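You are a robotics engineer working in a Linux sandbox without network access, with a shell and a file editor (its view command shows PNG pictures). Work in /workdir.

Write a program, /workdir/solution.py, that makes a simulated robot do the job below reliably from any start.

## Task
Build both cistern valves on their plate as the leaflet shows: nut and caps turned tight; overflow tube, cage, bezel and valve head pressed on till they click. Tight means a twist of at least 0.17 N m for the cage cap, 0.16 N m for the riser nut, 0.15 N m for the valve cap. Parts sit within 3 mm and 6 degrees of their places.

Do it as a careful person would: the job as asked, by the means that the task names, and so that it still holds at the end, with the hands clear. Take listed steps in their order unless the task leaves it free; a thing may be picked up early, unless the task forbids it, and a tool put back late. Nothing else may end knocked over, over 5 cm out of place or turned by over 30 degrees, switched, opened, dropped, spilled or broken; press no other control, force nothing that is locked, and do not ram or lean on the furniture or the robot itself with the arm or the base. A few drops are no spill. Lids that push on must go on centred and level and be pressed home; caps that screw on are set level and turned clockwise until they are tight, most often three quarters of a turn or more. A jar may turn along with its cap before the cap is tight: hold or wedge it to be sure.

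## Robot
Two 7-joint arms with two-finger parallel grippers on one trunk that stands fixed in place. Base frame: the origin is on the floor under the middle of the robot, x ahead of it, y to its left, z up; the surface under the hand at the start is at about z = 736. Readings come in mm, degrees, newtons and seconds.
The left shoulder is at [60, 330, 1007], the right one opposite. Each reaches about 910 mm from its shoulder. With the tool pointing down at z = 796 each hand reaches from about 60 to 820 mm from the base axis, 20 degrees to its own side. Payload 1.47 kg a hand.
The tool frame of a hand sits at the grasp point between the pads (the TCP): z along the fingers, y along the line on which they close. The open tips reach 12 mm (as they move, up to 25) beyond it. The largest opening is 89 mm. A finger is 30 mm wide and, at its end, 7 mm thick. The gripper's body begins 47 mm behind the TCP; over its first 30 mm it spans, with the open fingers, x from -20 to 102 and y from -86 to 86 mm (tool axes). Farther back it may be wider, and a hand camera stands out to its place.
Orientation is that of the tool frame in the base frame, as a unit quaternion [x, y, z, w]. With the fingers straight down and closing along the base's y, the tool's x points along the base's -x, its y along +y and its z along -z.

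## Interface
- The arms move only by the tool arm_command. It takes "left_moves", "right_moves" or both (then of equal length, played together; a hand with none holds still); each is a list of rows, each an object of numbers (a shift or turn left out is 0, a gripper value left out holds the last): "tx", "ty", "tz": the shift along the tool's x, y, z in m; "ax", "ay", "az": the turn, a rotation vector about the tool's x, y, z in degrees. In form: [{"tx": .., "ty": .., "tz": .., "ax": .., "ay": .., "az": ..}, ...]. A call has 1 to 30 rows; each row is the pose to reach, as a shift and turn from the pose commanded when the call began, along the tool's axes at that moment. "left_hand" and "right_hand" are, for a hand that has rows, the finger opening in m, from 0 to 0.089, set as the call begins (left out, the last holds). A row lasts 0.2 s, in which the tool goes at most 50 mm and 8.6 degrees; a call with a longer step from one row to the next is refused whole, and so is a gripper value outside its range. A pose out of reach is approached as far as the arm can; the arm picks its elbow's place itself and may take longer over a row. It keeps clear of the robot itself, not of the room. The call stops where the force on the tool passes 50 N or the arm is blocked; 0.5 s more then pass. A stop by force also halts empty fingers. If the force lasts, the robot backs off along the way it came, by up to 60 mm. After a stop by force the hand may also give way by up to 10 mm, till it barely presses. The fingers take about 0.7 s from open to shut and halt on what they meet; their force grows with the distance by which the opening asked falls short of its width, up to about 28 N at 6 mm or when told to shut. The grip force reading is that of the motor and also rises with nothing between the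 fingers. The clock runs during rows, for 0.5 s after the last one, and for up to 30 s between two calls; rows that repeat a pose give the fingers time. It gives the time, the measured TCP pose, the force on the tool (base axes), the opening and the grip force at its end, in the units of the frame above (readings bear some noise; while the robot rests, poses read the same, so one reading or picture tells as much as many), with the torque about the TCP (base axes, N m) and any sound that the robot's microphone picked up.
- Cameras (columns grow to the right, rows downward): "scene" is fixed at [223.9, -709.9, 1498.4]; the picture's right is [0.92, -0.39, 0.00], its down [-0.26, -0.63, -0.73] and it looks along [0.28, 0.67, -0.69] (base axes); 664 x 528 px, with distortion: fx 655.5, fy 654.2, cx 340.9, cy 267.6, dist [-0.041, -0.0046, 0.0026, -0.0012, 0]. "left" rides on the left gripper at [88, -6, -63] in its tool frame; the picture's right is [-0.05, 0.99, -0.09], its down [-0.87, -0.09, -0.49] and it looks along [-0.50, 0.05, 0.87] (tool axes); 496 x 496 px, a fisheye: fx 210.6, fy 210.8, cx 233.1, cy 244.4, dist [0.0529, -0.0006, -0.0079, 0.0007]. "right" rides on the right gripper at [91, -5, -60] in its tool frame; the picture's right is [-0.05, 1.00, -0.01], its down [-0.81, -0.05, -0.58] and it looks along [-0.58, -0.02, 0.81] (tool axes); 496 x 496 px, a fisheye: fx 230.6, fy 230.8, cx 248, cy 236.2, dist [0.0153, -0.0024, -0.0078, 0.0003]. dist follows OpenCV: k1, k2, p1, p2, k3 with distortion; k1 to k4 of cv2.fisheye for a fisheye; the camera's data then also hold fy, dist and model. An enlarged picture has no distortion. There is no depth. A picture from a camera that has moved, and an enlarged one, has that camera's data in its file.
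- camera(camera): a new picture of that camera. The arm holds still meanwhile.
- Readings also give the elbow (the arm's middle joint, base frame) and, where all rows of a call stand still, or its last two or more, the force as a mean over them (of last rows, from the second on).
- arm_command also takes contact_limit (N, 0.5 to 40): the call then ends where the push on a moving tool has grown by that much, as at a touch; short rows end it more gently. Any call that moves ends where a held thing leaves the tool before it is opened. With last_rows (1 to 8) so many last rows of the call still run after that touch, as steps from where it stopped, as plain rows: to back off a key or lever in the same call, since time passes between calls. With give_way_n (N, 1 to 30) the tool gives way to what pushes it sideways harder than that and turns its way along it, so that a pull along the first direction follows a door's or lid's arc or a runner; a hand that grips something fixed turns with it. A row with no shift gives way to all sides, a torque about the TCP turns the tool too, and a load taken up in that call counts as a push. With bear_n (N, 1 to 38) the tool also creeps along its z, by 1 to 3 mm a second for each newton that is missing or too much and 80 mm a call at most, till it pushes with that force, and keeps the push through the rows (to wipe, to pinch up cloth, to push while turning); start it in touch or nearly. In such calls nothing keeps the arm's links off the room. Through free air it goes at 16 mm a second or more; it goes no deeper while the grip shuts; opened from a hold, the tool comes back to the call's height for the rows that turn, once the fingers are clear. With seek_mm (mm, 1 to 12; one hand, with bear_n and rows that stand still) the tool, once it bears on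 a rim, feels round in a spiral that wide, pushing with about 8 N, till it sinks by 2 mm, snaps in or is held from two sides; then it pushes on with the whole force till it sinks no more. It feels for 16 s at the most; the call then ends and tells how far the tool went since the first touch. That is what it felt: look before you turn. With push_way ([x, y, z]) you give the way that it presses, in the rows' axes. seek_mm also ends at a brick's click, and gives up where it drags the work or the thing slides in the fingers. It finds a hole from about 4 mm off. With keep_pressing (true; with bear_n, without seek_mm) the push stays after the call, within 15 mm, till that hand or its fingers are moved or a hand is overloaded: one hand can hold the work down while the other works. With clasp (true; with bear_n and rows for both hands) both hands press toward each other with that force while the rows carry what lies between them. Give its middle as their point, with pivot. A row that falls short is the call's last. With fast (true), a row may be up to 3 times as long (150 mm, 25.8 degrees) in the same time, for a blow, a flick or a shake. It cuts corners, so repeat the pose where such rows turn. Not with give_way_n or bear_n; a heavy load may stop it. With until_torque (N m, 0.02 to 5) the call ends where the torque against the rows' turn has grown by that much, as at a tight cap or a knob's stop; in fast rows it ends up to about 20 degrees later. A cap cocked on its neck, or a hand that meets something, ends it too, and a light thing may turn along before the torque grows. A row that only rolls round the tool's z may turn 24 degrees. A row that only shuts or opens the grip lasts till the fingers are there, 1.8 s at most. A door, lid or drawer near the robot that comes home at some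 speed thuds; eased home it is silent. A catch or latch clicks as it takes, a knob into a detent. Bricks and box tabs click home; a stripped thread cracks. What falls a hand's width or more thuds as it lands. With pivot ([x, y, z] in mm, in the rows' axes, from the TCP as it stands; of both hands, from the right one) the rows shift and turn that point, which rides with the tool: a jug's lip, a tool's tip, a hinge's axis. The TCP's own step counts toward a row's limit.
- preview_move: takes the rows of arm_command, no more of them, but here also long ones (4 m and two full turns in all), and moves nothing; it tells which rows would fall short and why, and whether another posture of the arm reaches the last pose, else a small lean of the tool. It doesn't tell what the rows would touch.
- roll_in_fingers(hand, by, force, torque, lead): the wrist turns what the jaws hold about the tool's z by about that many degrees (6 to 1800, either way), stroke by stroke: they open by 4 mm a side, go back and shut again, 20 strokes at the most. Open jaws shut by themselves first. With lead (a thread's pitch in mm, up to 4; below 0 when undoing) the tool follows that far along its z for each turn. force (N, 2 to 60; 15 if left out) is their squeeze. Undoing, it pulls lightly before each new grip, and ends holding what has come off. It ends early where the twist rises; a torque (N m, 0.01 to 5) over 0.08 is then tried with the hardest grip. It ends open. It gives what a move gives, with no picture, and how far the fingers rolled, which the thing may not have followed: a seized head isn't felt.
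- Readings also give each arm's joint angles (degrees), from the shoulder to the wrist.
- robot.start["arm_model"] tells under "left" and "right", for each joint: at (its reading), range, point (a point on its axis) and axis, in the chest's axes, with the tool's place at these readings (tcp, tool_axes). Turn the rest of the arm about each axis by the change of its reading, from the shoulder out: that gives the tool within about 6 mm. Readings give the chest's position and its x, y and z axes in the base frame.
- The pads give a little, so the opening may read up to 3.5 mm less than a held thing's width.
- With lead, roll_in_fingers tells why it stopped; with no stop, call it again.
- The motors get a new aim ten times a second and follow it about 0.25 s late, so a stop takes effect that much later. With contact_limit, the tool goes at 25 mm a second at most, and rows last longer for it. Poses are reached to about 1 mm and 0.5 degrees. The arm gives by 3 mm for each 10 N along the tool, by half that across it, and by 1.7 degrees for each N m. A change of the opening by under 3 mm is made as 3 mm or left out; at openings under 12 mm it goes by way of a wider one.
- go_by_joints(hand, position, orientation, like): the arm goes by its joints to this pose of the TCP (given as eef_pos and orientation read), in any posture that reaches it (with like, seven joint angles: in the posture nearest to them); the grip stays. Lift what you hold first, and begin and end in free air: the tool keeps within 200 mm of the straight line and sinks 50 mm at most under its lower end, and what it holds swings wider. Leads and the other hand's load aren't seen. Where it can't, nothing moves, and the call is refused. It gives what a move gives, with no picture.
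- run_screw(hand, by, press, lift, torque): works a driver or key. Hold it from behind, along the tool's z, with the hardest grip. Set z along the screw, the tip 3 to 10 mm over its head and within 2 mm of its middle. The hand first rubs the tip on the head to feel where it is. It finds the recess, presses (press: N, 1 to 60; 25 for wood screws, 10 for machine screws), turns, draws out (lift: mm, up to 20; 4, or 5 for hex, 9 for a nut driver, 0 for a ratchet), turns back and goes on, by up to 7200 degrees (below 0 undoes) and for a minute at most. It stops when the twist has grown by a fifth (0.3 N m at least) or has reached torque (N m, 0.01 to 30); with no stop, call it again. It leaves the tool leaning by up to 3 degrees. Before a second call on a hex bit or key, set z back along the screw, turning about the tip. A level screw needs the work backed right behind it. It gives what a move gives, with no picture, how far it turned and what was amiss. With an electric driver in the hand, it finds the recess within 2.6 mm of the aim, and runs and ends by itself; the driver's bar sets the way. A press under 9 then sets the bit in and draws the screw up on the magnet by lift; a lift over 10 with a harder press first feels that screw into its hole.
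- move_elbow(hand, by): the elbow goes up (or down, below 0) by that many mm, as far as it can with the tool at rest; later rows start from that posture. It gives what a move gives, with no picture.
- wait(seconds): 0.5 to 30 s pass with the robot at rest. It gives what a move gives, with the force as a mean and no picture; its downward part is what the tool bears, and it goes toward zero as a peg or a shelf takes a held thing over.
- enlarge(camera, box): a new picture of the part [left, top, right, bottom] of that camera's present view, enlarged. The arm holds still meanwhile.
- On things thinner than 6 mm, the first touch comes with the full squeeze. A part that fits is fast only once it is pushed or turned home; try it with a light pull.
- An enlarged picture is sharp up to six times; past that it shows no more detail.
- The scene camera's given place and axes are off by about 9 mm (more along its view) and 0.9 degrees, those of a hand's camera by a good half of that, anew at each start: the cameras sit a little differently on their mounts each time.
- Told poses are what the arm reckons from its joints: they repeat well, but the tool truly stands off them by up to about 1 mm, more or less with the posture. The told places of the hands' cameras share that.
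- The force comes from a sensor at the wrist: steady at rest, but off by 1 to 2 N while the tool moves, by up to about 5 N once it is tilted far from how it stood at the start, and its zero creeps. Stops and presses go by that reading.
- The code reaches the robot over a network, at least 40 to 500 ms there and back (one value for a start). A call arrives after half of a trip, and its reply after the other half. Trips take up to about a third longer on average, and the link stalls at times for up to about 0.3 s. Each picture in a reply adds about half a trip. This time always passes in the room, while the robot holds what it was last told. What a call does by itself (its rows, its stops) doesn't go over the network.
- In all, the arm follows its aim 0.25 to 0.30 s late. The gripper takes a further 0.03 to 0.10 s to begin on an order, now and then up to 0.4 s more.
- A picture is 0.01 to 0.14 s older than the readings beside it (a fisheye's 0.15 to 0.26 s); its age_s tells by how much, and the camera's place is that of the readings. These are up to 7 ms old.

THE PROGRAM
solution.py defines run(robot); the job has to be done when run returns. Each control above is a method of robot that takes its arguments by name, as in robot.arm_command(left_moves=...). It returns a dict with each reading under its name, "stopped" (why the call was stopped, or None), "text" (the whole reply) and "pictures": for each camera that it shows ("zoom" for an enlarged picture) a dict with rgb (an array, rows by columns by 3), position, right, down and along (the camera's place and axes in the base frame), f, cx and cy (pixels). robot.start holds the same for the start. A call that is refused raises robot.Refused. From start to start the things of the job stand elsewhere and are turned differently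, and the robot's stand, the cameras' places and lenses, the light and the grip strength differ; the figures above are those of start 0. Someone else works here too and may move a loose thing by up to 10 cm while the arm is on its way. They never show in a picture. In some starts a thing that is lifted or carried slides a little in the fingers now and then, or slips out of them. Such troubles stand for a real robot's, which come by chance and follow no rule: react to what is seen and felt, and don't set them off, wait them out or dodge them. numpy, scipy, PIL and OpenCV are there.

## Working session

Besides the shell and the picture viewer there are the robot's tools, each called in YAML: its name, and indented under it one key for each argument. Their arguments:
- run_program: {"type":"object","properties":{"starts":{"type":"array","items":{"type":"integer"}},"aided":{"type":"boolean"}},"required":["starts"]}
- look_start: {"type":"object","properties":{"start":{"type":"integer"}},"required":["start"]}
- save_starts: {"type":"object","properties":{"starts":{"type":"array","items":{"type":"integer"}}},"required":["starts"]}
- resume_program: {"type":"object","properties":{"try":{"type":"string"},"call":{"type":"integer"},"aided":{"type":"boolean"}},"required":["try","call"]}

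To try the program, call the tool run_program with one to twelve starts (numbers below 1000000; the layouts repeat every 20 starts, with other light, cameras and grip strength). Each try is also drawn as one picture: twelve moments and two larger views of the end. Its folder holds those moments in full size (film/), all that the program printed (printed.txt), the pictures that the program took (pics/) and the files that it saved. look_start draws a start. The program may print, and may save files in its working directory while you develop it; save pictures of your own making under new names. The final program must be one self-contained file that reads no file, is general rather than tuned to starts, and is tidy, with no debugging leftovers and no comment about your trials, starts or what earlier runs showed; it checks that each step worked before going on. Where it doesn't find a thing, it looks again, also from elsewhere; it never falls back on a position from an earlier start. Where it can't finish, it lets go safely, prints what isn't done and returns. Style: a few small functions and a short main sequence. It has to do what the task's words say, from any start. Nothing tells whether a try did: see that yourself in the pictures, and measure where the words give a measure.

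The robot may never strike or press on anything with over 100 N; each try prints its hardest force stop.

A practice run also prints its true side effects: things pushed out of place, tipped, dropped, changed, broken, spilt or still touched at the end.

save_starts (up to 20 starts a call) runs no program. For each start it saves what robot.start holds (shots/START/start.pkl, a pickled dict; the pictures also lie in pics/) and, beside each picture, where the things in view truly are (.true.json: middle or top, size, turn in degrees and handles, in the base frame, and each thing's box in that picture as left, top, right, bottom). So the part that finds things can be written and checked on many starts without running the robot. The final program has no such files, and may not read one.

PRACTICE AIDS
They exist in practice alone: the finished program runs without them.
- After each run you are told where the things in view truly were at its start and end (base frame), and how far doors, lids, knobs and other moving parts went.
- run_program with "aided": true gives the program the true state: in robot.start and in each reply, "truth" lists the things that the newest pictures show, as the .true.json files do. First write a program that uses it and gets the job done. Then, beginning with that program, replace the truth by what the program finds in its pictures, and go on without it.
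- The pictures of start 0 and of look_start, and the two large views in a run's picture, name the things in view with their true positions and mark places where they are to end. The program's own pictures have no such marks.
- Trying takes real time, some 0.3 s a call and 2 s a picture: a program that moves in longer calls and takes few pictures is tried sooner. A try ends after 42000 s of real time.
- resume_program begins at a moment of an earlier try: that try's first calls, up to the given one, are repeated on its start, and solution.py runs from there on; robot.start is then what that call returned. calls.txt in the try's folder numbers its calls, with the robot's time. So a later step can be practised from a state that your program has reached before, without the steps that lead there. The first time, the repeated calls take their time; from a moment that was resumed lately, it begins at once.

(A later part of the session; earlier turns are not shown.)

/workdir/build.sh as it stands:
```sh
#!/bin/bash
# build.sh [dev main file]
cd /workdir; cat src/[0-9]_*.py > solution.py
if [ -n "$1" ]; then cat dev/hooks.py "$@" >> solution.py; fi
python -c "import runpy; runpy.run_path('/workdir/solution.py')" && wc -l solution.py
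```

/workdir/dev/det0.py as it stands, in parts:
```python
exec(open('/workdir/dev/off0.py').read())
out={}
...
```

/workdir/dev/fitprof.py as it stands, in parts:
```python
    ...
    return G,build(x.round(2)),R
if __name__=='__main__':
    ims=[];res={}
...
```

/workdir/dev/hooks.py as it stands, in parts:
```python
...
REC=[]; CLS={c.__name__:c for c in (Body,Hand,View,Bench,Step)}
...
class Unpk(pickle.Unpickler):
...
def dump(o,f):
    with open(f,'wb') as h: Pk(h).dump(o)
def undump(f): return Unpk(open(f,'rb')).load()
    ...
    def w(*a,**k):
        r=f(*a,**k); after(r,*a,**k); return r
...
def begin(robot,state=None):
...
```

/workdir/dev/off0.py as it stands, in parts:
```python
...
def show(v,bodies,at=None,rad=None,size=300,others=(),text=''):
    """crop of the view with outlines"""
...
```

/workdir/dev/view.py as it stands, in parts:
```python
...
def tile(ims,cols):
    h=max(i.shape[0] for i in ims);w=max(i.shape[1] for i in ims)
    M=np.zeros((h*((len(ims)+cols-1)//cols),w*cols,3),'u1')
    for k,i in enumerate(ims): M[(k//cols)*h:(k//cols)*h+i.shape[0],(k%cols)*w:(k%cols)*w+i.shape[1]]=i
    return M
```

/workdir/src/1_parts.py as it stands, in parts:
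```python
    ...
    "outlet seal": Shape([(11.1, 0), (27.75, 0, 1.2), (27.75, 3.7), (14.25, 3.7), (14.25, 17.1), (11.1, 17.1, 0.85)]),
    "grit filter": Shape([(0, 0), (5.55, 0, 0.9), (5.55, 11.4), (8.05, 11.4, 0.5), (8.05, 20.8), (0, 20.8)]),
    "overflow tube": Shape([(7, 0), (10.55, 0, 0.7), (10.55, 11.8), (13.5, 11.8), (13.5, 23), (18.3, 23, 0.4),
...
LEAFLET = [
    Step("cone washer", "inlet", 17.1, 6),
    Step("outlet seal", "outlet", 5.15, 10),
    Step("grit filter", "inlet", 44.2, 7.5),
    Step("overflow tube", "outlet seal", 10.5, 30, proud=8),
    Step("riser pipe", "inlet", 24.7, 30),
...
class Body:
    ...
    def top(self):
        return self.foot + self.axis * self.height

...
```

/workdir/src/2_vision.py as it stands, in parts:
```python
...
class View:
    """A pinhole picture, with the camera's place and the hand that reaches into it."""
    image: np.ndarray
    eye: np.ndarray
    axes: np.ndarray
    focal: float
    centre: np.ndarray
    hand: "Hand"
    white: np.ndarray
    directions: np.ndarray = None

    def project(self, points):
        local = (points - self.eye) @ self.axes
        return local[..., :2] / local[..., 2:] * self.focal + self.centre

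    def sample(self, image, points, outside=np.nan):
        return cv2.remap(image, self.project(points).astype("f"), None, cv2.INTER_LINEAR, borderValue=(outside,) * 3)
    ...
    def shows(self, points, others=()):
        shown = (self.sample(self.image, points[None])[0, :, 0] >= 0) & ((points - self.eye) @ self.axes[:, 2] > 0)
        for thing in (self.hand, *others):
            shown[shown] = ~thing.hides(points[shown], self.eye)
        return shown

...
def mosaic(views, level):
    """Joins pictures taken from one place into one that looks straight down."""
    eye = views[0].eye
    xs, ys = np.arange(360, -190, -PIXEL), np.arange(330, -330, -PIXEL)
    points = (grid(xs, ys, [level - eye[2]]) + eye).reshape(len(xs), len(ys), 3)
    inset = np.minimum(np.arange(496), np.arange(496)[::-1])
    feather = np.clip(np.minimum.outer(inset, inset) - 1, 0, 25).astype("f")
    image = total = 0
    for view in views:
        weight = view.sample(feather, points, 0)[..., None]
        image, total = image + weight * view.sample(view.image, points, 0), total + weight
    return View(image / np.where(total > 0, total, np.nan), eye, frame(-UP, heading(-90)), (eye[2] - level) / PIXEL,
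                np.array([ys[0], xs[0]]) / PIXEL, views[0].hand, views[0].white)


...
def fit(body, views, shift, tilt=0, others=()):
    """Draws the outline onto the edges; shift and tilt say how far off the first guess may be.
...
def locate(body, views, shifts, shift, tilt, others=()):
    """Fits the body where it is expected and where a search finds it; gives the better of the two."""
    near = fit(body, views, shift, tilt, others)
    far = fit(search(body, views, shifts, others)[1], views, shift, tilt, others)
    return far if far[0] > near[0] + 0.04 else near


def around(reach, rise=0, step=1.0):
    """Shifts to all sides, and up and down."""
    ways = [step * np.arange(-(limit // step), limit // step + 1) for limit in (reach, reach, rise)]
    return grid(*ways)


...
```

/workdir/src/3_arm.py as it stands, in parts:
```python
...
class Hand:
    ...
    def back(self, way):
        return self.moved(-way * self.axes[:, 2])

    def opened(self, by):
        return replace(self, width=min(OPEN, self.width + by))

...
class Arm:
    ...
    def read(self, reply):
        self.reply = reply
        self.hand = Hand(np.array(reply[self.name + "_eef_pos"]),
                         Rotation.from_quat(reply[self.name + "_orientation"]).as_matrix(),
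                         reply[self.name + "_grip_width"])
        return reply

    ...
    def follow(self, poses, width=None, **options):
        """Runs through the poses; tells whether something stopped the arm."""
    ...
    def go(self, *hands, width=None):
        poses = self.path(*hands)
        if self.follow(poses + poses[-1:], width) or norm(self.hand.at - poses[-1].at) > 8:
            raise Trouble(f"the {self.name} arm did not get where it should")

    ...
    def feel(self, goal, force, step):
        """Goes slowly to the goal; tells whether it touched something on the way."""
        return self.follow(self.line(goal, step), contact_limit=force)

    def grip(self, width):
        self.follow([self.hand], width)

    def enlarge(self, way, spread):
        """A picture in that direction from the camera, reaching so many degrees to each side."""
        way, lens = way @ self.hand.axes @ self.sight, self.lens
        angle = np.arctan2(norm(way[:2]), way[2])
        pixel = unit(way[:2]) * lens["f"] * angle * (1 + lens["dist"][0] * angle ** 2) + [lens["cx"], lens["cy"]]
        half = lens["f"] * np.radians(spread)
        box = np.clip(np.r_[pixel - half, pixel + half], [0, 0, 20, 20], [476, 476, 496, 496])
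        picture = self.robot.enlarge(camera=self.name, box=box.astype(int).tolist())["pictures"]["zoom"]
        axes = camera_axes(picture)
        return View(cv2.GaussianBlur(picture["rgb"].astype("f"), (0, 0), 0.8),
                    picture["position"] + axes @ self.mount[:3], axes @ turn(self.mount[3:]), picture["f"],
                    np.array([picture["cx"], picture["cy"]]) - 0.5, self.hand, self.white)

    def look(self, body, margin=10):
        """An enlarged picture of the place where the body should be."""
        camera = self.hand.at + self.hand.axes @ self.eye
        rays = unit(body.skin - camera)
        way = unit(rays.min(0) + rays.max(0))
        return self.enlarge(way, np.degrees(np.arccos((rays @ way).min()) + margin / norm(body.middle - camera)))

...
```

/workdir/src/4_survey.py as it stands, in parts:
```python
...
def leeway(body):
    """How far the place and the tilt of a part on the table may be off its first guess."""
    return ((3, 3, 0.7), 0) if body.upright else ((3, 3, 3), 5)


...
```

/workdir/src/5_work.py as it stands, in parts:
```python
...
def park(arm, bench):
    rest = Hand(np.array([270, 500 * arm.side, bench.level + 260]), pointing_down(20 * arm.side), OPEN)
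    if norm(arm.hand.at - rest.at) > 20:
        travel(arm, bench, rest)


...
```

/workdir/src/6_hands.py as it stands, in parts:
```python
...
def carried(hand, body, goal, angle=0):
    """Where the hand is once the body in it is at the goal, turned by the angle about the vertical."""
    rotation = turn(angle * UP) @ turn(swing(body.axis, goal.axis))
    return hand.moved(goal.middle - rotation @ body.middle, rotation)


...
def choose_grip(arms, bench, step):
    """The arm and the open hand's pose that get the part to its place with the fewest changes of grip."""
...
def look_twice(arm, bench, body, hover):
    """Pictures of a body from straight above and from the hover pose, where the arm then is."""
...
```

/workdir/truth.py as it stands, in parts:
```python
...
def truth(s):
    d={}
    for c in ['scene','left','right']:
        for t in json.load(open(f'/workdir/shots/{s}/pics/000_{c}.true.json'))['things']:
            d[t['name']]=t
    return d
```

View /workdir/runs/012_start1/film.png

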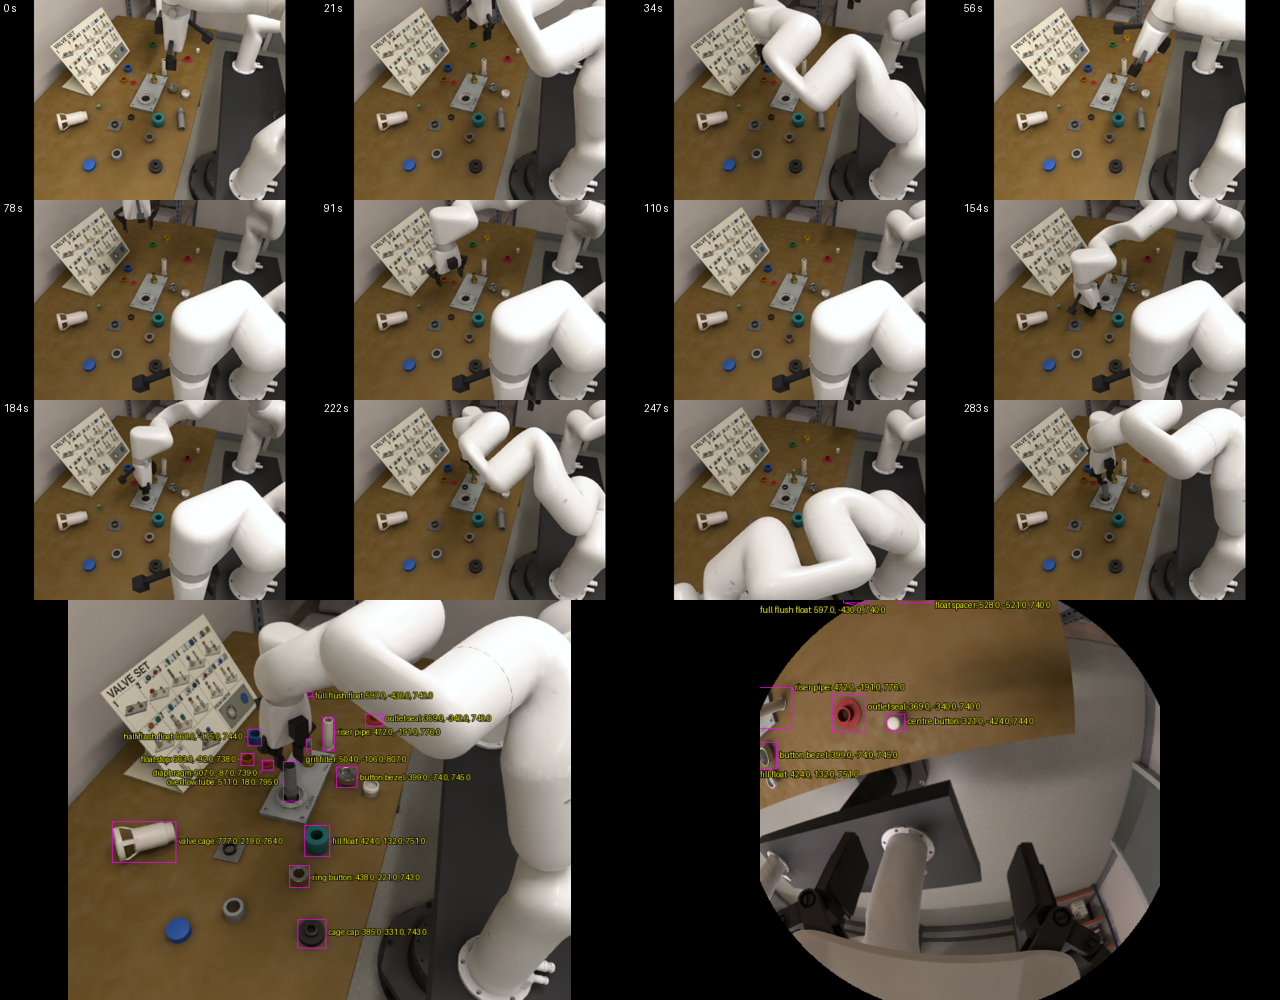

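```bash
cd /workdir && ls runs/012_start1 runs/012_start1/film runs/012_start1/pics | head -150; head -60 runs/012_start1/printed.txt; cat dev/off0.py; cat mont.py; cat truth.py; ls pics dev
```

```text
runs/012_start1:
calls.txt
film
film.png
pics
printed.txt
rec.pkl
solution.py
state102.pkl
state121.pkl
state140.pkl
state160.pkl
state190.pkl

runs/012_start1/film:
00_0s.png
01_21s.png
02_34s.png
03_56s.png
04_78s.png
05_91s.png
06_110s.png
07_154s.png
08_184s.png
09_222s.png
10_247s.png
11_283s.png

runs/012_start1/pics:
000_left.json
000_left.png
000_right.json
000_right.png
000_scene.json
000_scene.png
007_zoom.json
007_zoom.png
008_zoom.json
008_zoom.png
009_zoom.json
009_zoom.png
010_zoom.json
010_zoom.png
011_zoom.json
011_zoom.png
012_zoom.json
012_zoom.png
015_zoom.json
015_zoom.png
017_zoom.json
017_zoom.png
019_zoom.json
019_zoom.png
022_zoom.json
022_zoom.png
024_zoom.json
024_zoom.png
027_zoom.json
027_zoom.png
029_zoom.json
029_zoom.png
030_zoom.json
030_zoom.png
040_zoom.json
040_zoom.png
041_zoom.json
041_zoom.png
042_zoom.json
042_zoom.png
043_zoom.json
043_zoom.png
044_zoom.json
044_zoom.png
045_zoom.json
045_zoom.png
047_zoom.json
047_zoom.png
048_zoom.json
048_zoom.png
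049_zoom.json
049_zoom.png
050_zoom.json
050_zoom.png
052_zoom.json
052_zoom.png
053_zoom.json
053_zoom.png
055_zoom.json
055_zoom.png
056_zoom.json
056_zoom.png
057_zoom.json
057_zoom.png
058_zoom.json
058_zoom.png
059_zoom.json
059_zoom.png
060_zoom.json
060_zoom.png
063_zoom.json
063_zoom.png
064_zoom.json
064_zoom.png
065_zoom.json
065_zoom.png
066_zoom.json
066_zoom.png
067_zoom.json
067_zoom.png
068_zoom.json
068_zoom.png
072_zoom.json
072_zoom.png
074_zoom.json
074_zoom.png
076_zoom.json
076_zoom.png
079_zoom.json
079_zoom.png
081_zoom.json
081_zoom.png
084_zoom.json
084_zoom.png
086_zoom.json
086_zoom.png
087_zoom.json
087_zoom.png
090_zoom.json
090_zoom.png
091_zoom.json
091_zoom.png
092_zoom.json
092_zoom.png
093_zoom.json
093_zoom.png
094_zoom.json
094_zoom.png
095_zoom.json
095_zoom.png
097_zoom.json
097_zoom.png
098_zoom.json
098_zoom.png
099_zoom.json
099_zoom.png
100_zoom.json
100_zoom.png
101_zoom.json
101_zoom.png
103_zoom.json
  fit [12] 0.83 outlet [511.56  23.9  750.21] ax[-0.  0.] s0.960
  fit [14] 0.83 outlet [515.32  24.52 745.63] ax[-0. -0.] s0.960
  fit [16] 0.83 outlet [508.53  23.42 745.44] ax[0. 0.] s0.960
  fit [18] 0.82 outlet [518.34  20.71 745.57] ax[0. 0.] s0.960
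  fit [20] 0.82 outlet [515.31  16.37 748.04] ax[-0.  0.] s0.960
  fit [22] 0.82 outlet [516.77  11.62 744.54] ax[0. 0.] s0.960
  fit [24] 0.83 outlet [514.49   9.8  749.97] ax[-0.  0.] s0.960
  resid [[-0.01 -0.09  0.21 -0.28 -1.87  0.33  0.07]
 [ 0.19 -0.4   0.3  -0.04  0.17 -0.16 -0.11]
 [ 0.26 -0.26  0.08 -0.07 -0.46  0.1   0.05]]
cal left [  3.37   5.95 -11.77  -0.52   0.23  -0.1 ] outlet [512.83  18.32 750.  ] ax[0. 0.] s0.996
  fit [25] 0.77 inlet [ 503.98 -106.7   750.  ] ax[0. 0.] s0.996
  #29 50s arm_ l {'contact_limit': 3} 22 [507.8, -50.0, 765.8] F [0.2, 0.1, 0.2] M [-0.02, 0.04, 0.01] w 0.0 22.6 stopped in row 22 (left hand): the force on the tool changed by as much as was asked; the commanded pose now lies on the row's line, as far along as the tool got {'stopped in row 22 (left hand)': "the force on the tool changed by as much as was asked; the commanded pose now lies on the row's line, as far along as the tool got"}
rise -8.458639865002397
  fit [61] 0.83 outlet [512.65  25.29 747.21] ax[-0. -0.] s0.996
  fit [63] 0.82 outlet [510.09  25.46 747.18] ax[-0.  0.] s0.996
  fit [65] 0.82 outlet [510.85  24.25 747.43] ax[-0.  0.] s0.996
  fit [67] 0.82 outlet [516.81  21.66 747.1 ] ax[0. 0.] s0.996
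  fit [69] 0.82 outlet [515.25  14.4  745.83] ax[ 0. -0.] s0.996
  fit [71] 0.82 outlet [515.84  15.71 748.78] ax[0. 0.] s0.996
  fit [73] 0.82 outlet [514.22  14.43 747.84] ax[0. 0.] s0.996
  resid [[ 0.11  0.06 -0.2   0.18 -0.01 -0.08 -0.07]
 [-0.13  0.02 -0.06  0.25 -0.08  0.02  0.05]
 [ 0.1  -0.2   0.12  0.04  0.09 -0.24  0.01]]
cal right [ 1.04  2.46  7.46  0.25 -0.36 -0.73] outlet [512.01  19.48 741.54] ax[0. 0.] s0.998
  fit [74] 0.70 inlet [ 503.94 -105.53  741.54] ax[-0. -0.] s0.998
stock 19 level 731.6 scale 0.998 float spacer [ 528. -520.  739.]; half flush float [ 668. -174.  744.]; outlet seal [ 369. -339.  739.]; full flush float [ 597. -429.  739.]; valve cap [626. 386. 740.]; overflow tube [332.  98. 748.]; riser pipe [ 472. -189.  777.]; centre button [ 322. -423.  745.]; diaphragm [607. -85. 740.]; riser nut [540. 321. 743.]; valve head [337. -52. 746.]; cone washer [548. 129. 735.]; fill float [423. 133. 752.]; button bezel [400. -73. 746.]; valve cage [778. 220. 764.]; cage cap [385. 330. 743.]; float stop [662. -91. 738.]; ring button [440. 221. 743.]; grit filter [706. 114. 742.]
== cone washer at call 102, 110s
 grip right [547.88 129.49 758.29] [ 0.   -0.   26.72] w 28.8 14
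  fit [104, 106] 0.68 cone washer [547.54 130.44 729.81] ax[0. 0.] s0.998
  fit [104, 106] 0.69 cone washer [547.71 131.12 730.6 ] ax[0. 0.] s0.998
  #108 152s arm_ r {'contact_limit': 4} 5 [547.5, 131.3, 758.0] F [-0.2, -0.2, -0.7] M [0.04, -0.04, 0.0] w 42.8 0.0  
  #109 153s arm_ r {'right_hand': 0.0263} 1 [547.6, 131.2, 758.3] F [-0.1, -0.2, -0.4] M [0.04, -0.05, 0.0] w 25.6 2.5  
  fit [111] 0.56 cone washer [547.51 129.75 759.52] ax[-0.08  0.09] s0.998
  fit [111] 0.60 cone washer [547.22 126.52 756.59] ax[0.14 0.41] s0.998
  held [-3.89  1.   31.43] [0.12 0.05] q [54.5, 53.3, -17.7, 69.1, 16.0, 60.2, -34.9]
  fit [116] 0.60 cone washer [ 504.76 -105.64  817.81] ax[-0.04  0.54] s0.998
  fit [116] 0.56 cone washer [ 501.62 -106.4   814.83] ax[0.16 0.6 ] s0.998
  held [-3.59  0.97 31.49] [ 0.32 -0.  ] q [62.5, 18.2, -37.2, 118.9, 14.3, 47.3, -8.7]
  fit [113, 115] 0.84 inlet [ 503.96 -105.72  741.73] ax[ 0. -0.] s0.998
  fit [113, 115] 0.84 inlet [ 503.96 -105.72  741.73] ax[ 0. -0.] s0.998
  #118 164s arm_ r {'contact_limit': 5} 22 [507.0, -103.6, 815.4] F [0.1, -0.2, -0.2] M [0.03, 0.0, -0.01] w 27.6 4.8 stopped in row 12 (right hand): the force on the tool changed by as much as was asked; the commanded pose now lies on the row's line, as far along as the tool got {'stopped in row 12 (right hand)': "the force on the tool changed by as much as was asked; the commanded pose now lies on the row's line, as far along as the tool got"}
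 put_on (np.float64(25.272394773104566), np.float64(-2.5))
  #119 165s arm_ r {'right_hand': 0.0386} 1 [506.9, -103.6, 815.6] F [0.1, -0.3, -0.3] M [0.05, 0.01, 0.0] w 38.4 0.0  
  fit [121] 0.32 cone washer [ 503.96 -105.56  758.73] ax[ 0. -0.] s0.998
  fit [121] 0.65 cone washer [ 505.96 -105.65  756.92] ax[-0.  0.] s0.998
 after [ 2.02 -0.12 -1.69] 15.405813928983598
== outlet seal at call 121, 166s
 grip right [ 368.87 -339.12  762.51] [ 0.    0.   11.69] w 28.5 14
  fit [123, 125] 0.86 outlet seal [ 368.82 -339.98  730.91] ax[ 0. -0.] s0.998
  fit [123, 125] 0.86 outlet seal [ 368.82 -340.    730.89] ax[ 0. -0.] s0.998
  #127 176s arm_ r {'contact_limit': 4} 4 [369.3, -339.9, 763.4] F [-0.2, 0.3, -0.4] M [-0.04, -0.04, -0.01] w 42.4 0.0  
  #128 177s arm_ r {'right_hand': 0.026} 1 [369.2, -340.0, 763.4] F [-0.2, 0.3, -0.2] M [-0.04, -0.04, -0.01] w 25.6 0.2  
  fit [130] 0.18 outlet seal [ 369.09 -340.36  760.68] ax[0.1  0.33] s0.998
  fit [130] 0.76 outlet seal [ 365.69 -341.41  751.75] ax[0.66 0.38] s0.998
  held [-3.74  0.33 41.46] [0.69 0.08] q [49.5, -15.7, -56.2, 160.4, -26.5, 31.2, 7.5]
  fit [135] 0.21 outlet seal [512.51  18.7  776.51] ax[0.11 0.02] s0.998
  fit [135] 0.26 outlet seal [516.57  23.22 773.55] ax[0.07 0.19] s0.998
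  held [ 2.27 -0.57 44.48] [ 0.75 -0.02] q [64.4, 33.6, -30.9, 101.9, 21.7, 49.9, -16.2]
  fit [132, 134] 0.61 outlet [512.11  19.28 742.09] ax[-0. -0.] s0.998
# offline: load the old survey data as Views
import sys,glob,pickle; sys.path.insert(0,'/workdir')
for f in sorted(glob.glob('/workdir/src/[0-9]_*.py')): exec(compile(open(f).read(),f,'exec'))
from truth import truth
import time
def old_views(s,level=740):
    o=pickle.load(open(glob.glob(f'/workdir/runs/0[01][09]_start{s}/survey.pkl')[0],'rb'))
    for d in o[:-1]:
        h=Hand(d['tp'],d['tR'],88.)
        yield mosaic([View(cv2.GaussianBlur(p['rgb'].astype('f'),(0,0),.8),np.array(p['position']),camera_axes(p),p['f'],np.array([p['cx'],p['cy']])-.5,h) for p in d['tiles']],level)
def old_case(s):
    z,sc,res=pickle.load(open('/workdir/dev/oldcal.pkl','rb'))[s]
    V=list(old_views(s))
    for i,v in enumerate(V):
        x=res[i//4]; v.eye=v.eye+x[:3]; v.axes=turn(x[3:])@v.axes; v.hand=v.hand.moved(x[:3])
    return z,sc,V
sys.path.insert(0,'/workdir/dev'); from view import tile
import warnings; warnings.simplefilter('ignore')
np.set_printoptions(precision=2,suppress=True,linewidth=200)
def show(v,bodies,at=None,rad=None,size=300,others=(),text=''):
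    """crop of the view with outlines"""
    if at is None: c=np.array(v.image.shape[1::-1])/2-.5; h=c.max()
    else: c=v.project(at); h=rad*v.focal/((at-v.eye)@v.axes[:,2])
    k=size/2/h; M=np.array([[k,0,size/2-k*c[0]],[0,k,size/2-k*c[1]]])
    im=cv2.warpAffine(np.nan_to_num(v.image),M,(size,size),flags=cv2.INTER_CUBIC)
    im=np.ascontiguousarray((255*(np.clip(im,0,255)/255)**.7).astype('u1')[...,::-1])
    for b in bodies:
        P,T,w=v.outline(b,others,32)
        for u,r in zip(v.project(P)@M[:,:2].T+M[:,2],w): cv2.circle(im,tuple((u*16).astype(int)),10,(0,255,0) if r==1 else (255,0,255),-1,cv2.LINE_AA,4)
    cv2.putText(im,text,(2,12),0,.42,(0,0,0),3); cv2.putText(im,text,(2,12),0,.42,(255,255,255),1)
    return im
import sys
from PIL import Image
out,cols,scale=sys.argv[1],int(sys.argv[2]),float(sys.argv[3])
ims=[Image.open(f).convert('RGB') for f in sys.argv[4:]]
ims=[i.resize((int(i.width*scale),int(i.height*scale)),Image.LANCZOS) for i in ims]
w=max(i.width for i in ims);h=max(i.height for i in ims)
M=Image.new('RGB',(w*cols,h*((len(ims)+cols-1)//cols)))
for k,i in enumerate(ims): M.paste(i,((k%cols)*w,(k//cols)*h))
M.save(out)
import json
def truth(s):
    d={}
    for c in ['scene','left','right']:
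        for t in json.load(open(f'/workdir/shots/{s}/pics/000_{c}.true.json'))['things']:
            d[t['name']]=t
    return d
dev:
base0.py
cal0.py
cal1.pkl
core0.py
det0.py
det1.py
fitprof.py
hooks.py
m_a.py
m_ready.py
off0.py
oldcal.pkl
oldcal.py
prof0.py
stitch0.py
view.py

pics:
```

```bash
cd /workdir && cat dev/view.py; cat > dev/rec.py <<'EOF'
# usage: python dev/rec.py RUN first last [size] [cols]
exec(open('/workdir/dev/off0.py').read())
exec(open('/workdir/dev/hooks.py').read())
def load(run):
    R=undump(glob.glob(f'/workdir/runs/{run}*/rec.pkl')[0]); V={}
    for r in R:
        if r[0]=='view': V[r[1]]=r
    def view(n):
        v=V[n][2]; w=replace(v,image=cv2.GaussianBlur(cv2.imdecode(v.image,1).astype('f'),(0,0),.8),directions=None); w.n=n; w.arm=V[n][3]; return w
    return R,view
if __name__=='__main__' and len(sys.argv)>3:
    R,view=load(sys.argv[1]); a,b=int(sys.argv[2]),int(sys.argv[3]); size=int(sys.argv[4]) if len(sys.argv)>4 else 300
    best={}
    for r in R:
        if r[0]=='fit':
            for n in r[1]:
                k=(n,r[2].name)
                if a<=n<=b and (k not in best or r[3][0]>best[k][3][0]+.04): best[k]=r
    ims=[show(view(n),[r[3][1]],size=size,others=(r[4][2] if len(r[4])>2 else ()),text=f'{n} {nm} {r[3][0]:.2f}') for (n,nm),r in sorted(best.items())]
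    tile(ims,int(sys.argv[5]) if len(sys.argv)>5 else 4,'/tmp/r.png')
EOF
```

```text
import numpy as np, cv2, pickle
def axes(c): return np.array([c['right'],c['down'],c['along']]).T
def rect(c,O,U,V,ur,vr,k=4,grid=10,lab=True):
    us=np.arange(ur[0],ur[1],1/k); vs=np.arange(vr[0],vr[1],1/k)
    uu,vv=np.meshgrid(us,vs)
    X=(O+uu[...,None]*U+vv[...,None]*V-c['position'])@axes(c)
    im=cv2.remap(c['rgb'],(X[...,0]/X[...,2]*c['f']+c['cx']-.5).astype('f'),(X[...,1]/X[...,2]*c['f']+c['cy']-.5).astype('f'),cv2.INTER_CUBIC)
    im=(255*(im/255.)**.7).astype('u1')[...,::-1].copy()
    ov=im.copy()
    if grid:
      for u in range(int(np.ceil(ur[0]/grid))*grid,int(ur[1]),grid):
        x=int(round((u-ur[0])*k)); cv2.line(ov,(x,0),(x,9999),(0,255,255) if u else (0,0,255)); cv2.putText(im,str(u),(x+1,10),0,.35,(0,0,0));cv2.putText(ov,str(u),(x+1,10),0,.35,(0,0,0))
      for v in range(int(np.ceil(vr[0]/grid))*grid,int(vr[1]),grid):
        y=int(round((v-vr[0])*k)); cv2.line(ov,(0,y),(9999,y),(0,255,255) if v else (0,0,255)); cv2.putText(im,str(v),(0,y-1),0,.35,(0,0,0));cv2.putText(ov,str(v),(0,y-1),0,.35,(0,0,0))
    return cv2.addWeighted(im,.7,ov,.3,0)
def tile(ims,cols):
    h=max(i.shape[0] for i in ims);w=max(i.shape[1] for i in ims)
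    M=np.zeros((h*((len(ims)+cols-1)//cols),w*cols,3),'u1')
    for k,i in enumerate(ims): M[(k//cols)*h:(k//cols)*h+i.shape[0],(k%cols)*w:(k%cols)*w+i.shape[1]]=i
    return M
```

```bash
cd /workdir && sed -i "s|    tile(ims,int(sys.argv\[5\]) if len(sys.argv)>5 else 4,'/tmp/r.png')|    cv2.imwrite('/tmp/r.png',tile(ims,int(sys.argv[5]) if len(sys.argv)>5 else 4))|" dev/rec.py && python dev/rec.py 012 102 141 320
```

```text
(no output)
```

View /tmp/r.png

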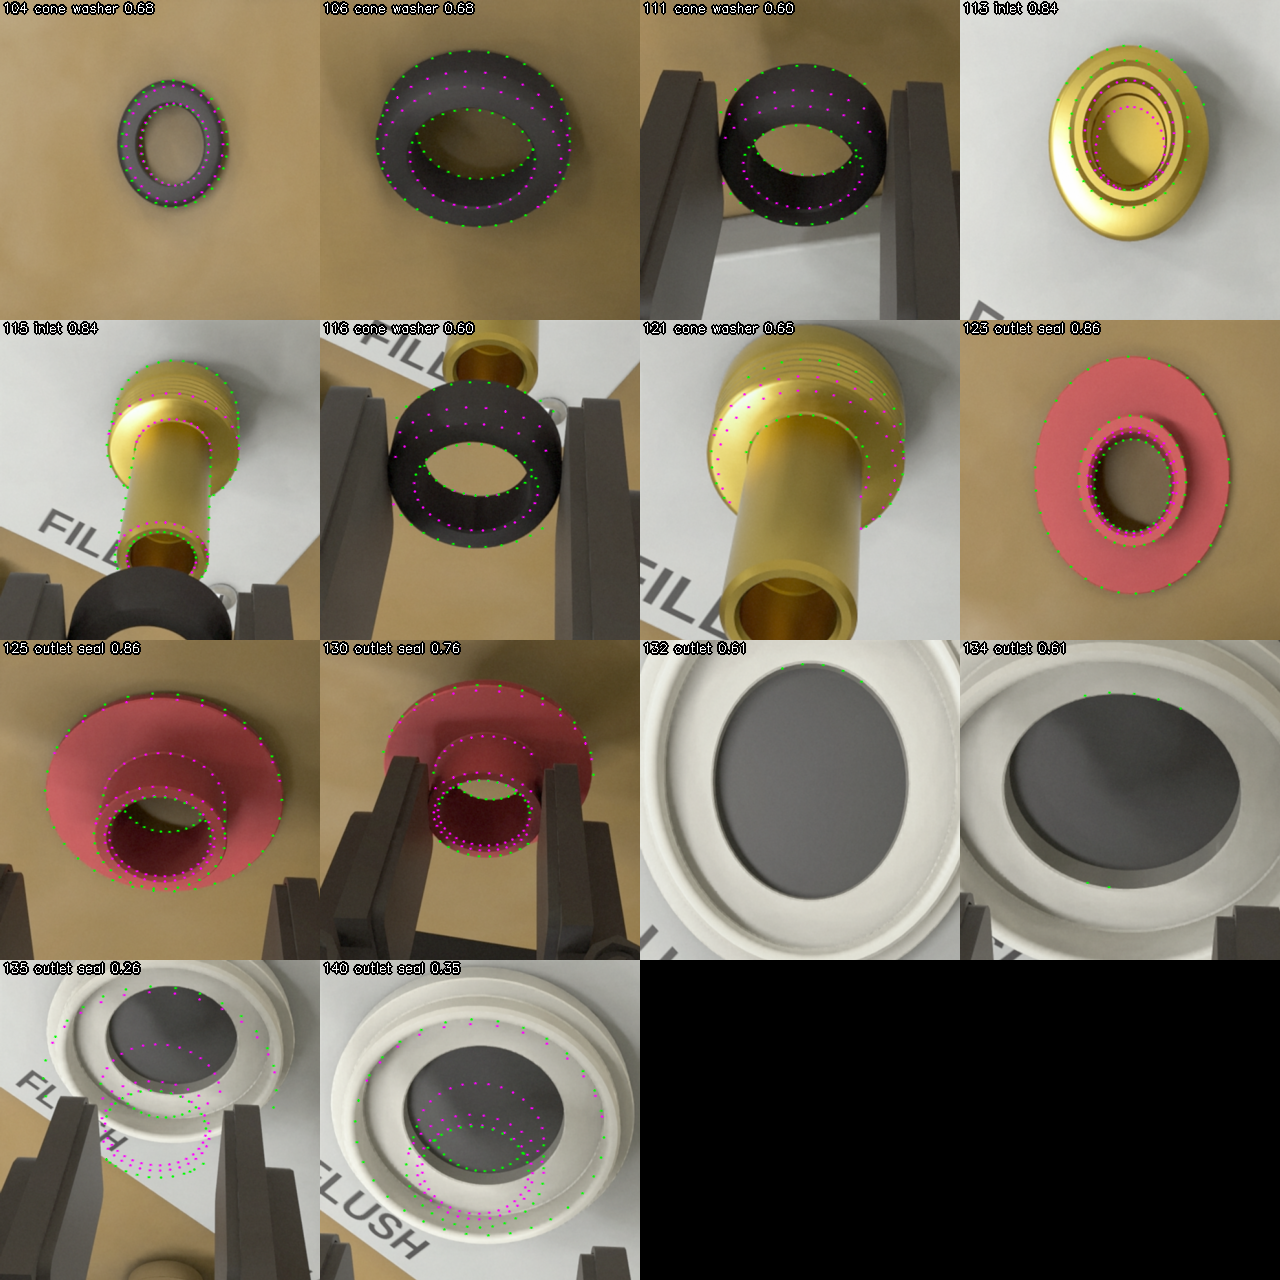

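```bash
cd /workdir && python dev/rec.py 012 142 190 320 && python -c "
from truth import truth
for k,v in truth(1).items(): print(k,{a:b for a,b in v.items() if a not in('name','box')})"
```

```text
outlet seal {'centre': [369.0, -340.0, 740.0], 'size': [56.0, 56.0, 17.0], 'yaw': -61.0, 'tilt': 0, 'foot_top_z': [731.0, 748.0]}
half flush float {'centre': [668.0, -175.0, 744.0], 'size': [42.0, 42.0, 25.0], 'yaw': 117.0, 'tilt': 0, 'foot_top_z': [731.0, 756.0]}
float spacer {'centre': [528.0, -521.0, 740.0], 'size': [35.0, 35.0, 17.0], 'yaw': 84.0, 'tilt': 0, 'foot_top_z': [731.0, 748.0]}
full flush float {'centre': [597.0, -430.0, 740.0], 'size': [42.0, 42.0, 17.0], 'yaw': -10.0, 'tilt': 0, 'foot_top_z': [731.0, 748.0]}
ring button {'centre': [438.0, 221.0, 743.0], 'size': [39.0, 39.0, 23.0], 'yaw': 143.0, 'tilt': 0, 'foot_top_z': [731.0, 754.0]}
centre button {'centre': [321.0, -424.0, 744.0], 'size': [21.0, 21.0, 26.0], 'yaw': 123.0, 'tilt': 0, 'foot_top_z': [731.0, 757.0]}
cone washer {'centre': [548.0, 130.0, 735.0], 'size': [29.0, 29.0, 8.0], 'yaw': 42.0, 'tilt': 0, 'foot_top_z': [731.0, 739.0]}
grit filter {'centre': [707.0, 114.0, 742.0], 'size': [16.0, 16.0, 21.0], 'yaw': -158.0, 'tilt': 0, 'foot_top_z': [731.0, 752.0]}
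riser pipe {'centre': [472.0, -191.0, 776.0], 'size': [30.0, 30.0, 90.0], 'yaw': 167.0, 'tilt': 0, 'foot_top_z': [731.0, 821.0]}
float stop {'centre': [663.0, -92.0, 738.0], 'size': [33.0, 33.0, 13.0], 'yaw': 174.0, 'tilt': 0, 'foot_top_z': [731.0, 744.0]}
fill float {'centre': [424.0, 132.0, 751.0], 'size': [52.0, 52.0, 40.0], 'yaw': -77.0, 'tilt': 0, 'foot_top_z': [731.0, 771.0]}
diaphragm {'centre': [607.0, -87.0, 739.0], 'size': [29.0, 29.0, 15.0], 'yaw': 87.0, 'tilt': 0, 'foot_top_z': [731.0, 746.0]}
overflow tube {'centre': [332.0, 98.0, 748.0], 'size': [37.0, 37.0, 104.0], 'yaw': 176.0, 'tilt': 94, 'foot_top_z': [723.0, 772.0]}
valve cage {'centre': [777.0, 219.0, 764.0], 'size': [91.0, 91.0, 117.0], 'yaw': -137.0, 'tilt': 102, 'foot_top_z': [707.0, 821.0]}
cage cap {'centre': [385.0, 331.0, 743.0], 'size': [50.0, 50.0, 24.0], 'yaw': 14.0, 'tilt': 0, 'foot_top_z': [731.0, 755.0]}
button bezel {'centre': [399.0, -74.0, 745.0], 'size': [47.0, 47.0, 29.0], 'yaw': 24.0, 'tilt': 0, 'foot_top_z': [731.0, 760.0]}
```

View /tmp/r.png

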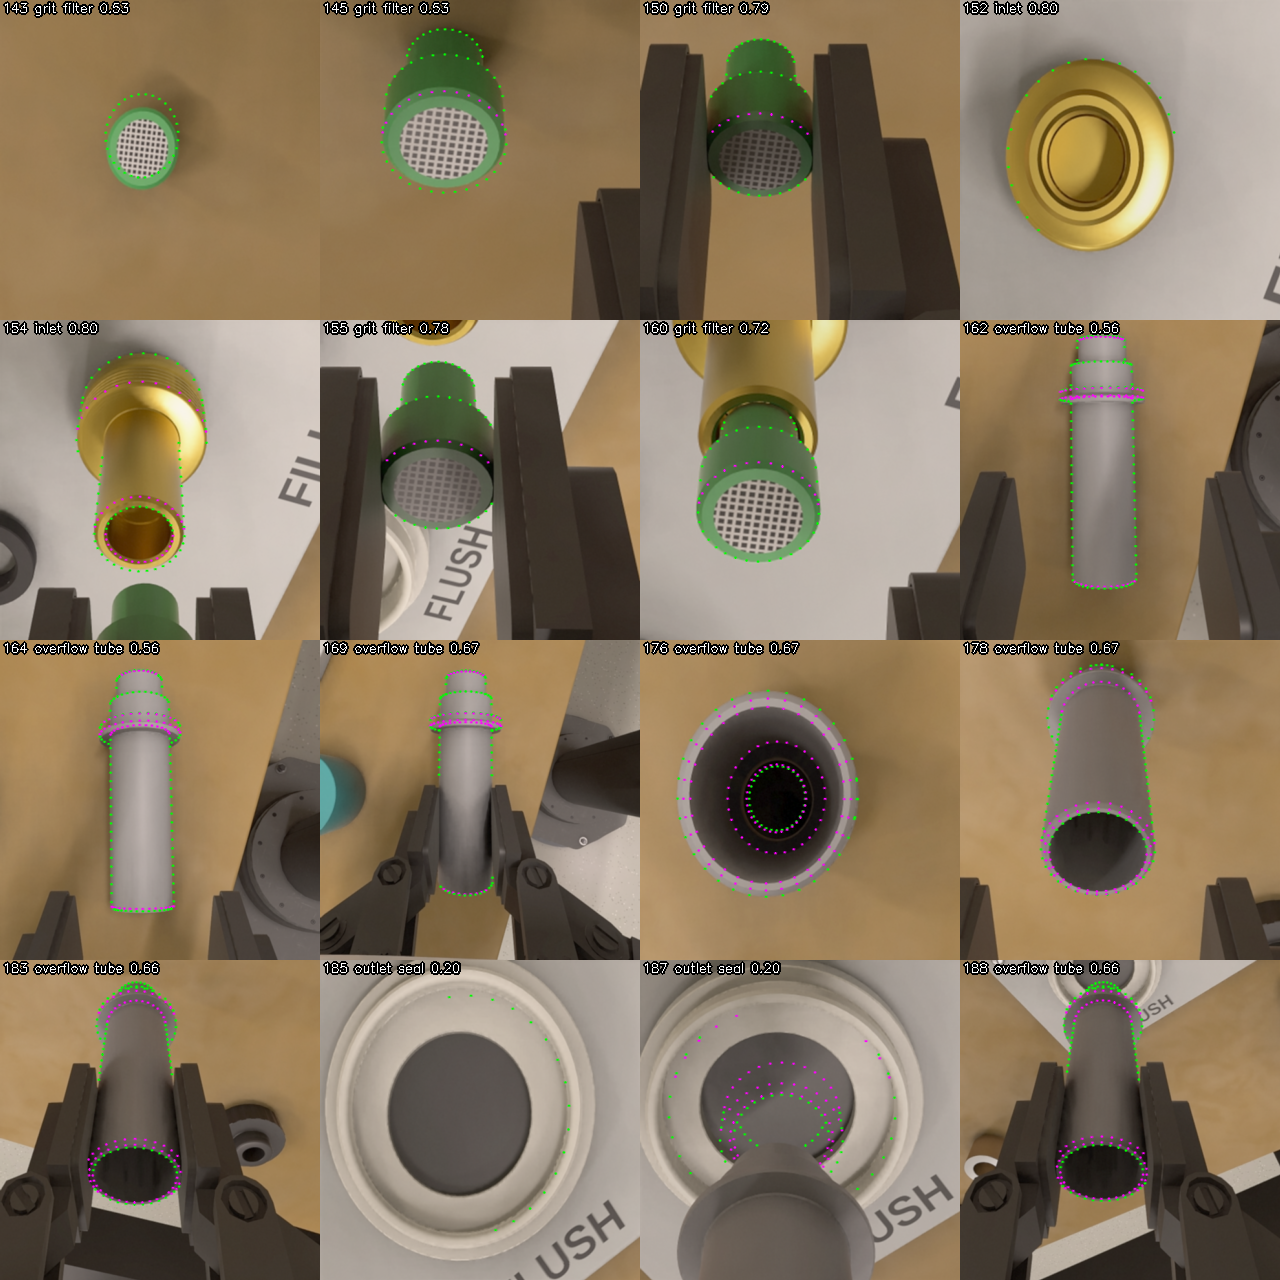

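```bash
cd /workdir && python - <<'EOF'
import re
def sub(f,a,b):
    s=open(f).read(); assert a in s,(f,a); open(f,'w').write(s.replace(a,b))
sub('src/2_vision.py','''and the hand that reaches into it."""''','''and what rides in front of it: the hand and its load."""''')
sub('src/2_vision.py','''    hand: "Hand"\n''','''    riders: list\n''')
sub('src/2_vision.py','(self.hand, *others)','(*self.riders, *others)')
sub('src/2_vision.py','views[0].hand,','views[0].riders,')
sub('src/3_arm.py','- 0.5, self.hand, self.white)','- 0.5,\n                    [self.hand, self.load] if self.held else [self.hand], self.white)')
sub('src/1_parts.py','(8.05, 20.8), (0, 20.8)])','(8.05, 20.8, 0.4),\n                          (6.1, 20.8), (6.1, 20.6), (0, 20.6)])')
EOF
cat > dev/sub.py <<'EOF'
def sub(f,a,b):
    import glob
    f=glob.glob(f'/workdir/src/{f}*')[0] if not '/' in f else '/workdir/'+f
    s=open(f).read(); assert s.count(a)==1,(f,a,s.count(a)); open(f,'w').write(s.replace(a,b))
EOF
cat > dev/m_rub.py <<'EOF'
def run(robot):
    try:
        robot,arms,bench=begin(robot,'/workdir/runs/012_start1/state102.pkl')
        for step in (LEAFLET[0],LEAFLET[1],LEAFLET[14]):
            arm,hand,room=choose_grip(arms[1:],bench,step); body=bench.loose[step.name]
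            park(arms[0],bench)
            views = look_twice(arm, bench, body, hand.opened(room).back(25 + (body.top[2] - hand.lowest)))
            match, seen = locate(body, views, around(8), *leeway(body))
            hand = carried(hand, body, seen)
            arm.go(hand.back(12)); arm.feel(hand, 4, 3)
            for d in (-5,1,2.5,4,6,9):
                arm.grip(hand.width+5); arm.follow([arm.hand]*4,hand.width-d)
                fit(seen,[arm.look(seen,5)],(.01,.01,.01))
            arm.grip(hand.width+10); arm.go(hand.back(40))
    finally: dump(REC,'rec.pkl')
EOF
./build.sh dev/m_rub.py
```

```text
1083 solution.py
```

resume_program:
  try: "012_start1"
  call: 102

```text
start 1: the program crashed; ended at 173 s after 52 calls; force stops 0; side effects: none; picture: runs/013_start1/film.png
truly, at the start (base frame, mm): outlet seal middle [369.0, -340.0, 740.0], turned -61.0 degrees; half flush float middle [668.0, -175.0, 744.0], turned 117.0 degrees; float spacer middle [528.0, -521.0, 740.0], turned 84.0 degrees; full flush float middle [597.0, -430.0, 740.0], turned -10.0 degrees; ring button middle [438.0, 221.0, 743.0], turned 143.0 degrees; centre button middle [321.0, -424.0, 744.0], turned 123.0 degrees; cone washer middle [548.0, 130.0, 735.0], turned 42.0 degrees; grit filter middle [707.0, 114.0, 742.0], turned -158.0 degrees; riser pipe middle [472.0, -191.0, 776.0], turned 167.0 degrees; float stop middle [663.0, -92.0, 738.0], turned 174.0 degrees; fill float middle [424.0, 132.0, 751.0], turned -77.0 degrees; diaphragm middle [607.0, -87.0, 739.0], turned 87.0 degrees; overflow tube middle [332.0, 98.0, 748.0], turned 176.0 degrees; valve cage middle [777.0, 219.0, 764.0], turned -137.0 degrees; cage cap middle [385.0,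 331.0, 743.0], turned 14.0 degrees; button bezel middle [399.0, -74.0, 745.0], turned 24.0 degrees
truly, at the end (base frame, mm): outlet seal middle [369.0, -341.0, 740.0], turned -64.0 degrees; half flush float middle [668.0, -175.0, 744.0], turned 117.0 degrees; float spacer middle [528.0, -521.0, 740.0], turned 84.0 degrees; full flush float middle [597.0, -430.0, 740.0], turned -10.0 degrees; ring button middle [438.0, 221.0, 743.0], turned 143.0 degrees; centre button middle [321.0, -424.0, 744.0], turned 123.0 degrees; cone washer middle [549.0, 130.0, 735.0], turned 44.0 degrees; grit filter middle [707.0, 114.0, 742.0], turned -158.0 degrees; riser pipe middle [472.0, -191.0, 776.0], turned 167.0 degrees; float stop middle [663.0, -92.0, 738.0], turned 174.0 degrees; fill float middle [424.0, 132.0, 751.0], turned -77.0 degrees; diaphragm middle [607.0, -87.0, 739.0], turned 87.0 degrees; overflow tube middle [332.0, 98.0, 748.0], turned 176.0 degrees; valve cage middle [777.0, 219.0, 764.0], turned -137.0 degrees; cage cap middle [385.0, 331.0, 743.0], turned 14.0 degrees; button bezel middle [399.0, -74.0, 745.0], turned 24.0 degrees
p right [ 368.87 -339.12  762.51] [ 0.    0.   11.69] w 28.5 14
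  fit [130, 132] 0.88 outlet seal [ 369.   -340.02  730.83] ax[ 0. -0.] s0.998
  fit [130, 132] 0.88 outlet seal [ 369.   -340.03  730.83] ax[ 0. -0.] s0.998
  #134 153s arm_ r {'contact_limit': 4} 4 [369.3, -340.9, 763.6] F [0.0, -0.2, -0.2] M [0.04, -0.01, 0.0] w 42.4 0.0  
  #135 154s arm_ r {'right_hand': 0.0335} 1 [369.1, -340.0, 763.6] F [-0.1, -0.1, -0.2] M [0.02, -0.01, 0.0] w 33.1 0.1  
  fit [137] 0.72 outlet seal [ 369.   -340.02  730.83] ax[ 0. -0.] s0.998
  #138 157s arm_ r {'right_hand': 0.0335} 1 [369.2, -340.1, 763.6] F [0.0, -0.2, -0.3] M [0.04, -0.01, 0.0] w 33.1 0.2  
  fit [140] 0.50 outlet seal [ 369.   -340.02  730.83] ax[ 0. -0.] s0.998
  #141 160s arm_ r {'right_hand': 0.0335} 1 [369.2, -340.1, 763.6] F [0.0, -0.2, -0.2] M [0.04, -0.01, 0.0] w 33.6 0.1  
  fit [143] 0.52 outlet seal [ 369.   -340.02  730.83] ax[ 0. -0.] s0.998
  #144 163s arm_ r {'right_hand': 0.0335} 1 [369.2, -340.1, 763.7] F [0.0, -0.1, -0.3] M [0.01, -0.01, 0.01] w 33.1 0.0  
  fit [146] 0.51 outlet seal [ 369.   -340.02  730.83] ax[ 0. -0.] s0.998
  #147 166s arm_ r {'right_hand': 0.0335} 1 [369.2, -340.0, 763.7] F [0.1, -0.2, -0.2] M [0.03, 0.01, 0.0] w 33.6 0.0  
  fit [149] 0.43 outlet seal [ 369.   -340.02  730.83] ax[ 0. -0.] s0.998
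  #150 169s arm_ r {'right_hand': 0.0335} 1 [369.5, -340.0, 763.1] F [0.1, 0.0, -0.2] M [0.0, 0.01, 0.0] w 33.1 0.0  
  fit [152] 0.38 outlet seal [ 369.   -340.02  730.83] ax[ 0. -0.] s0.998
  #153 172s arm_ r {'right_hand': 0.0385} 1 [368.6, -340.2, 763.3] F [0.1, 0.0, -0.2] M [0.0, 0.01, -0.01] w 38.9 0.1  
Traceback (most recent call last):
  File "solution.py", line 1073, in run
    arm,hand,room=choose_grip(arms[1:],bench,step); body=bench.loose[step.name]
                  ~~~~~~~~~~~^^^^^^^^^^^^^^^^^^^^^
  File "solution.py", line 1035, in w
    r=f(*a,**k); after(r,*a,**k); return r
  File "solution.py", line 876, in choose_grip
    body, home = bench.loose[step.name], bench.home(step)
                                         ~~~~~~~~~~^^^^^^
  File "solution.py", line 671, in home
    return Body(step.name, self.fitted[step.post].top * FLAT + level * UP, UP, self.scale)
                           ~~~~~~~~~~~^^^^^^^^^^^
KeyError: 'valve head'
```

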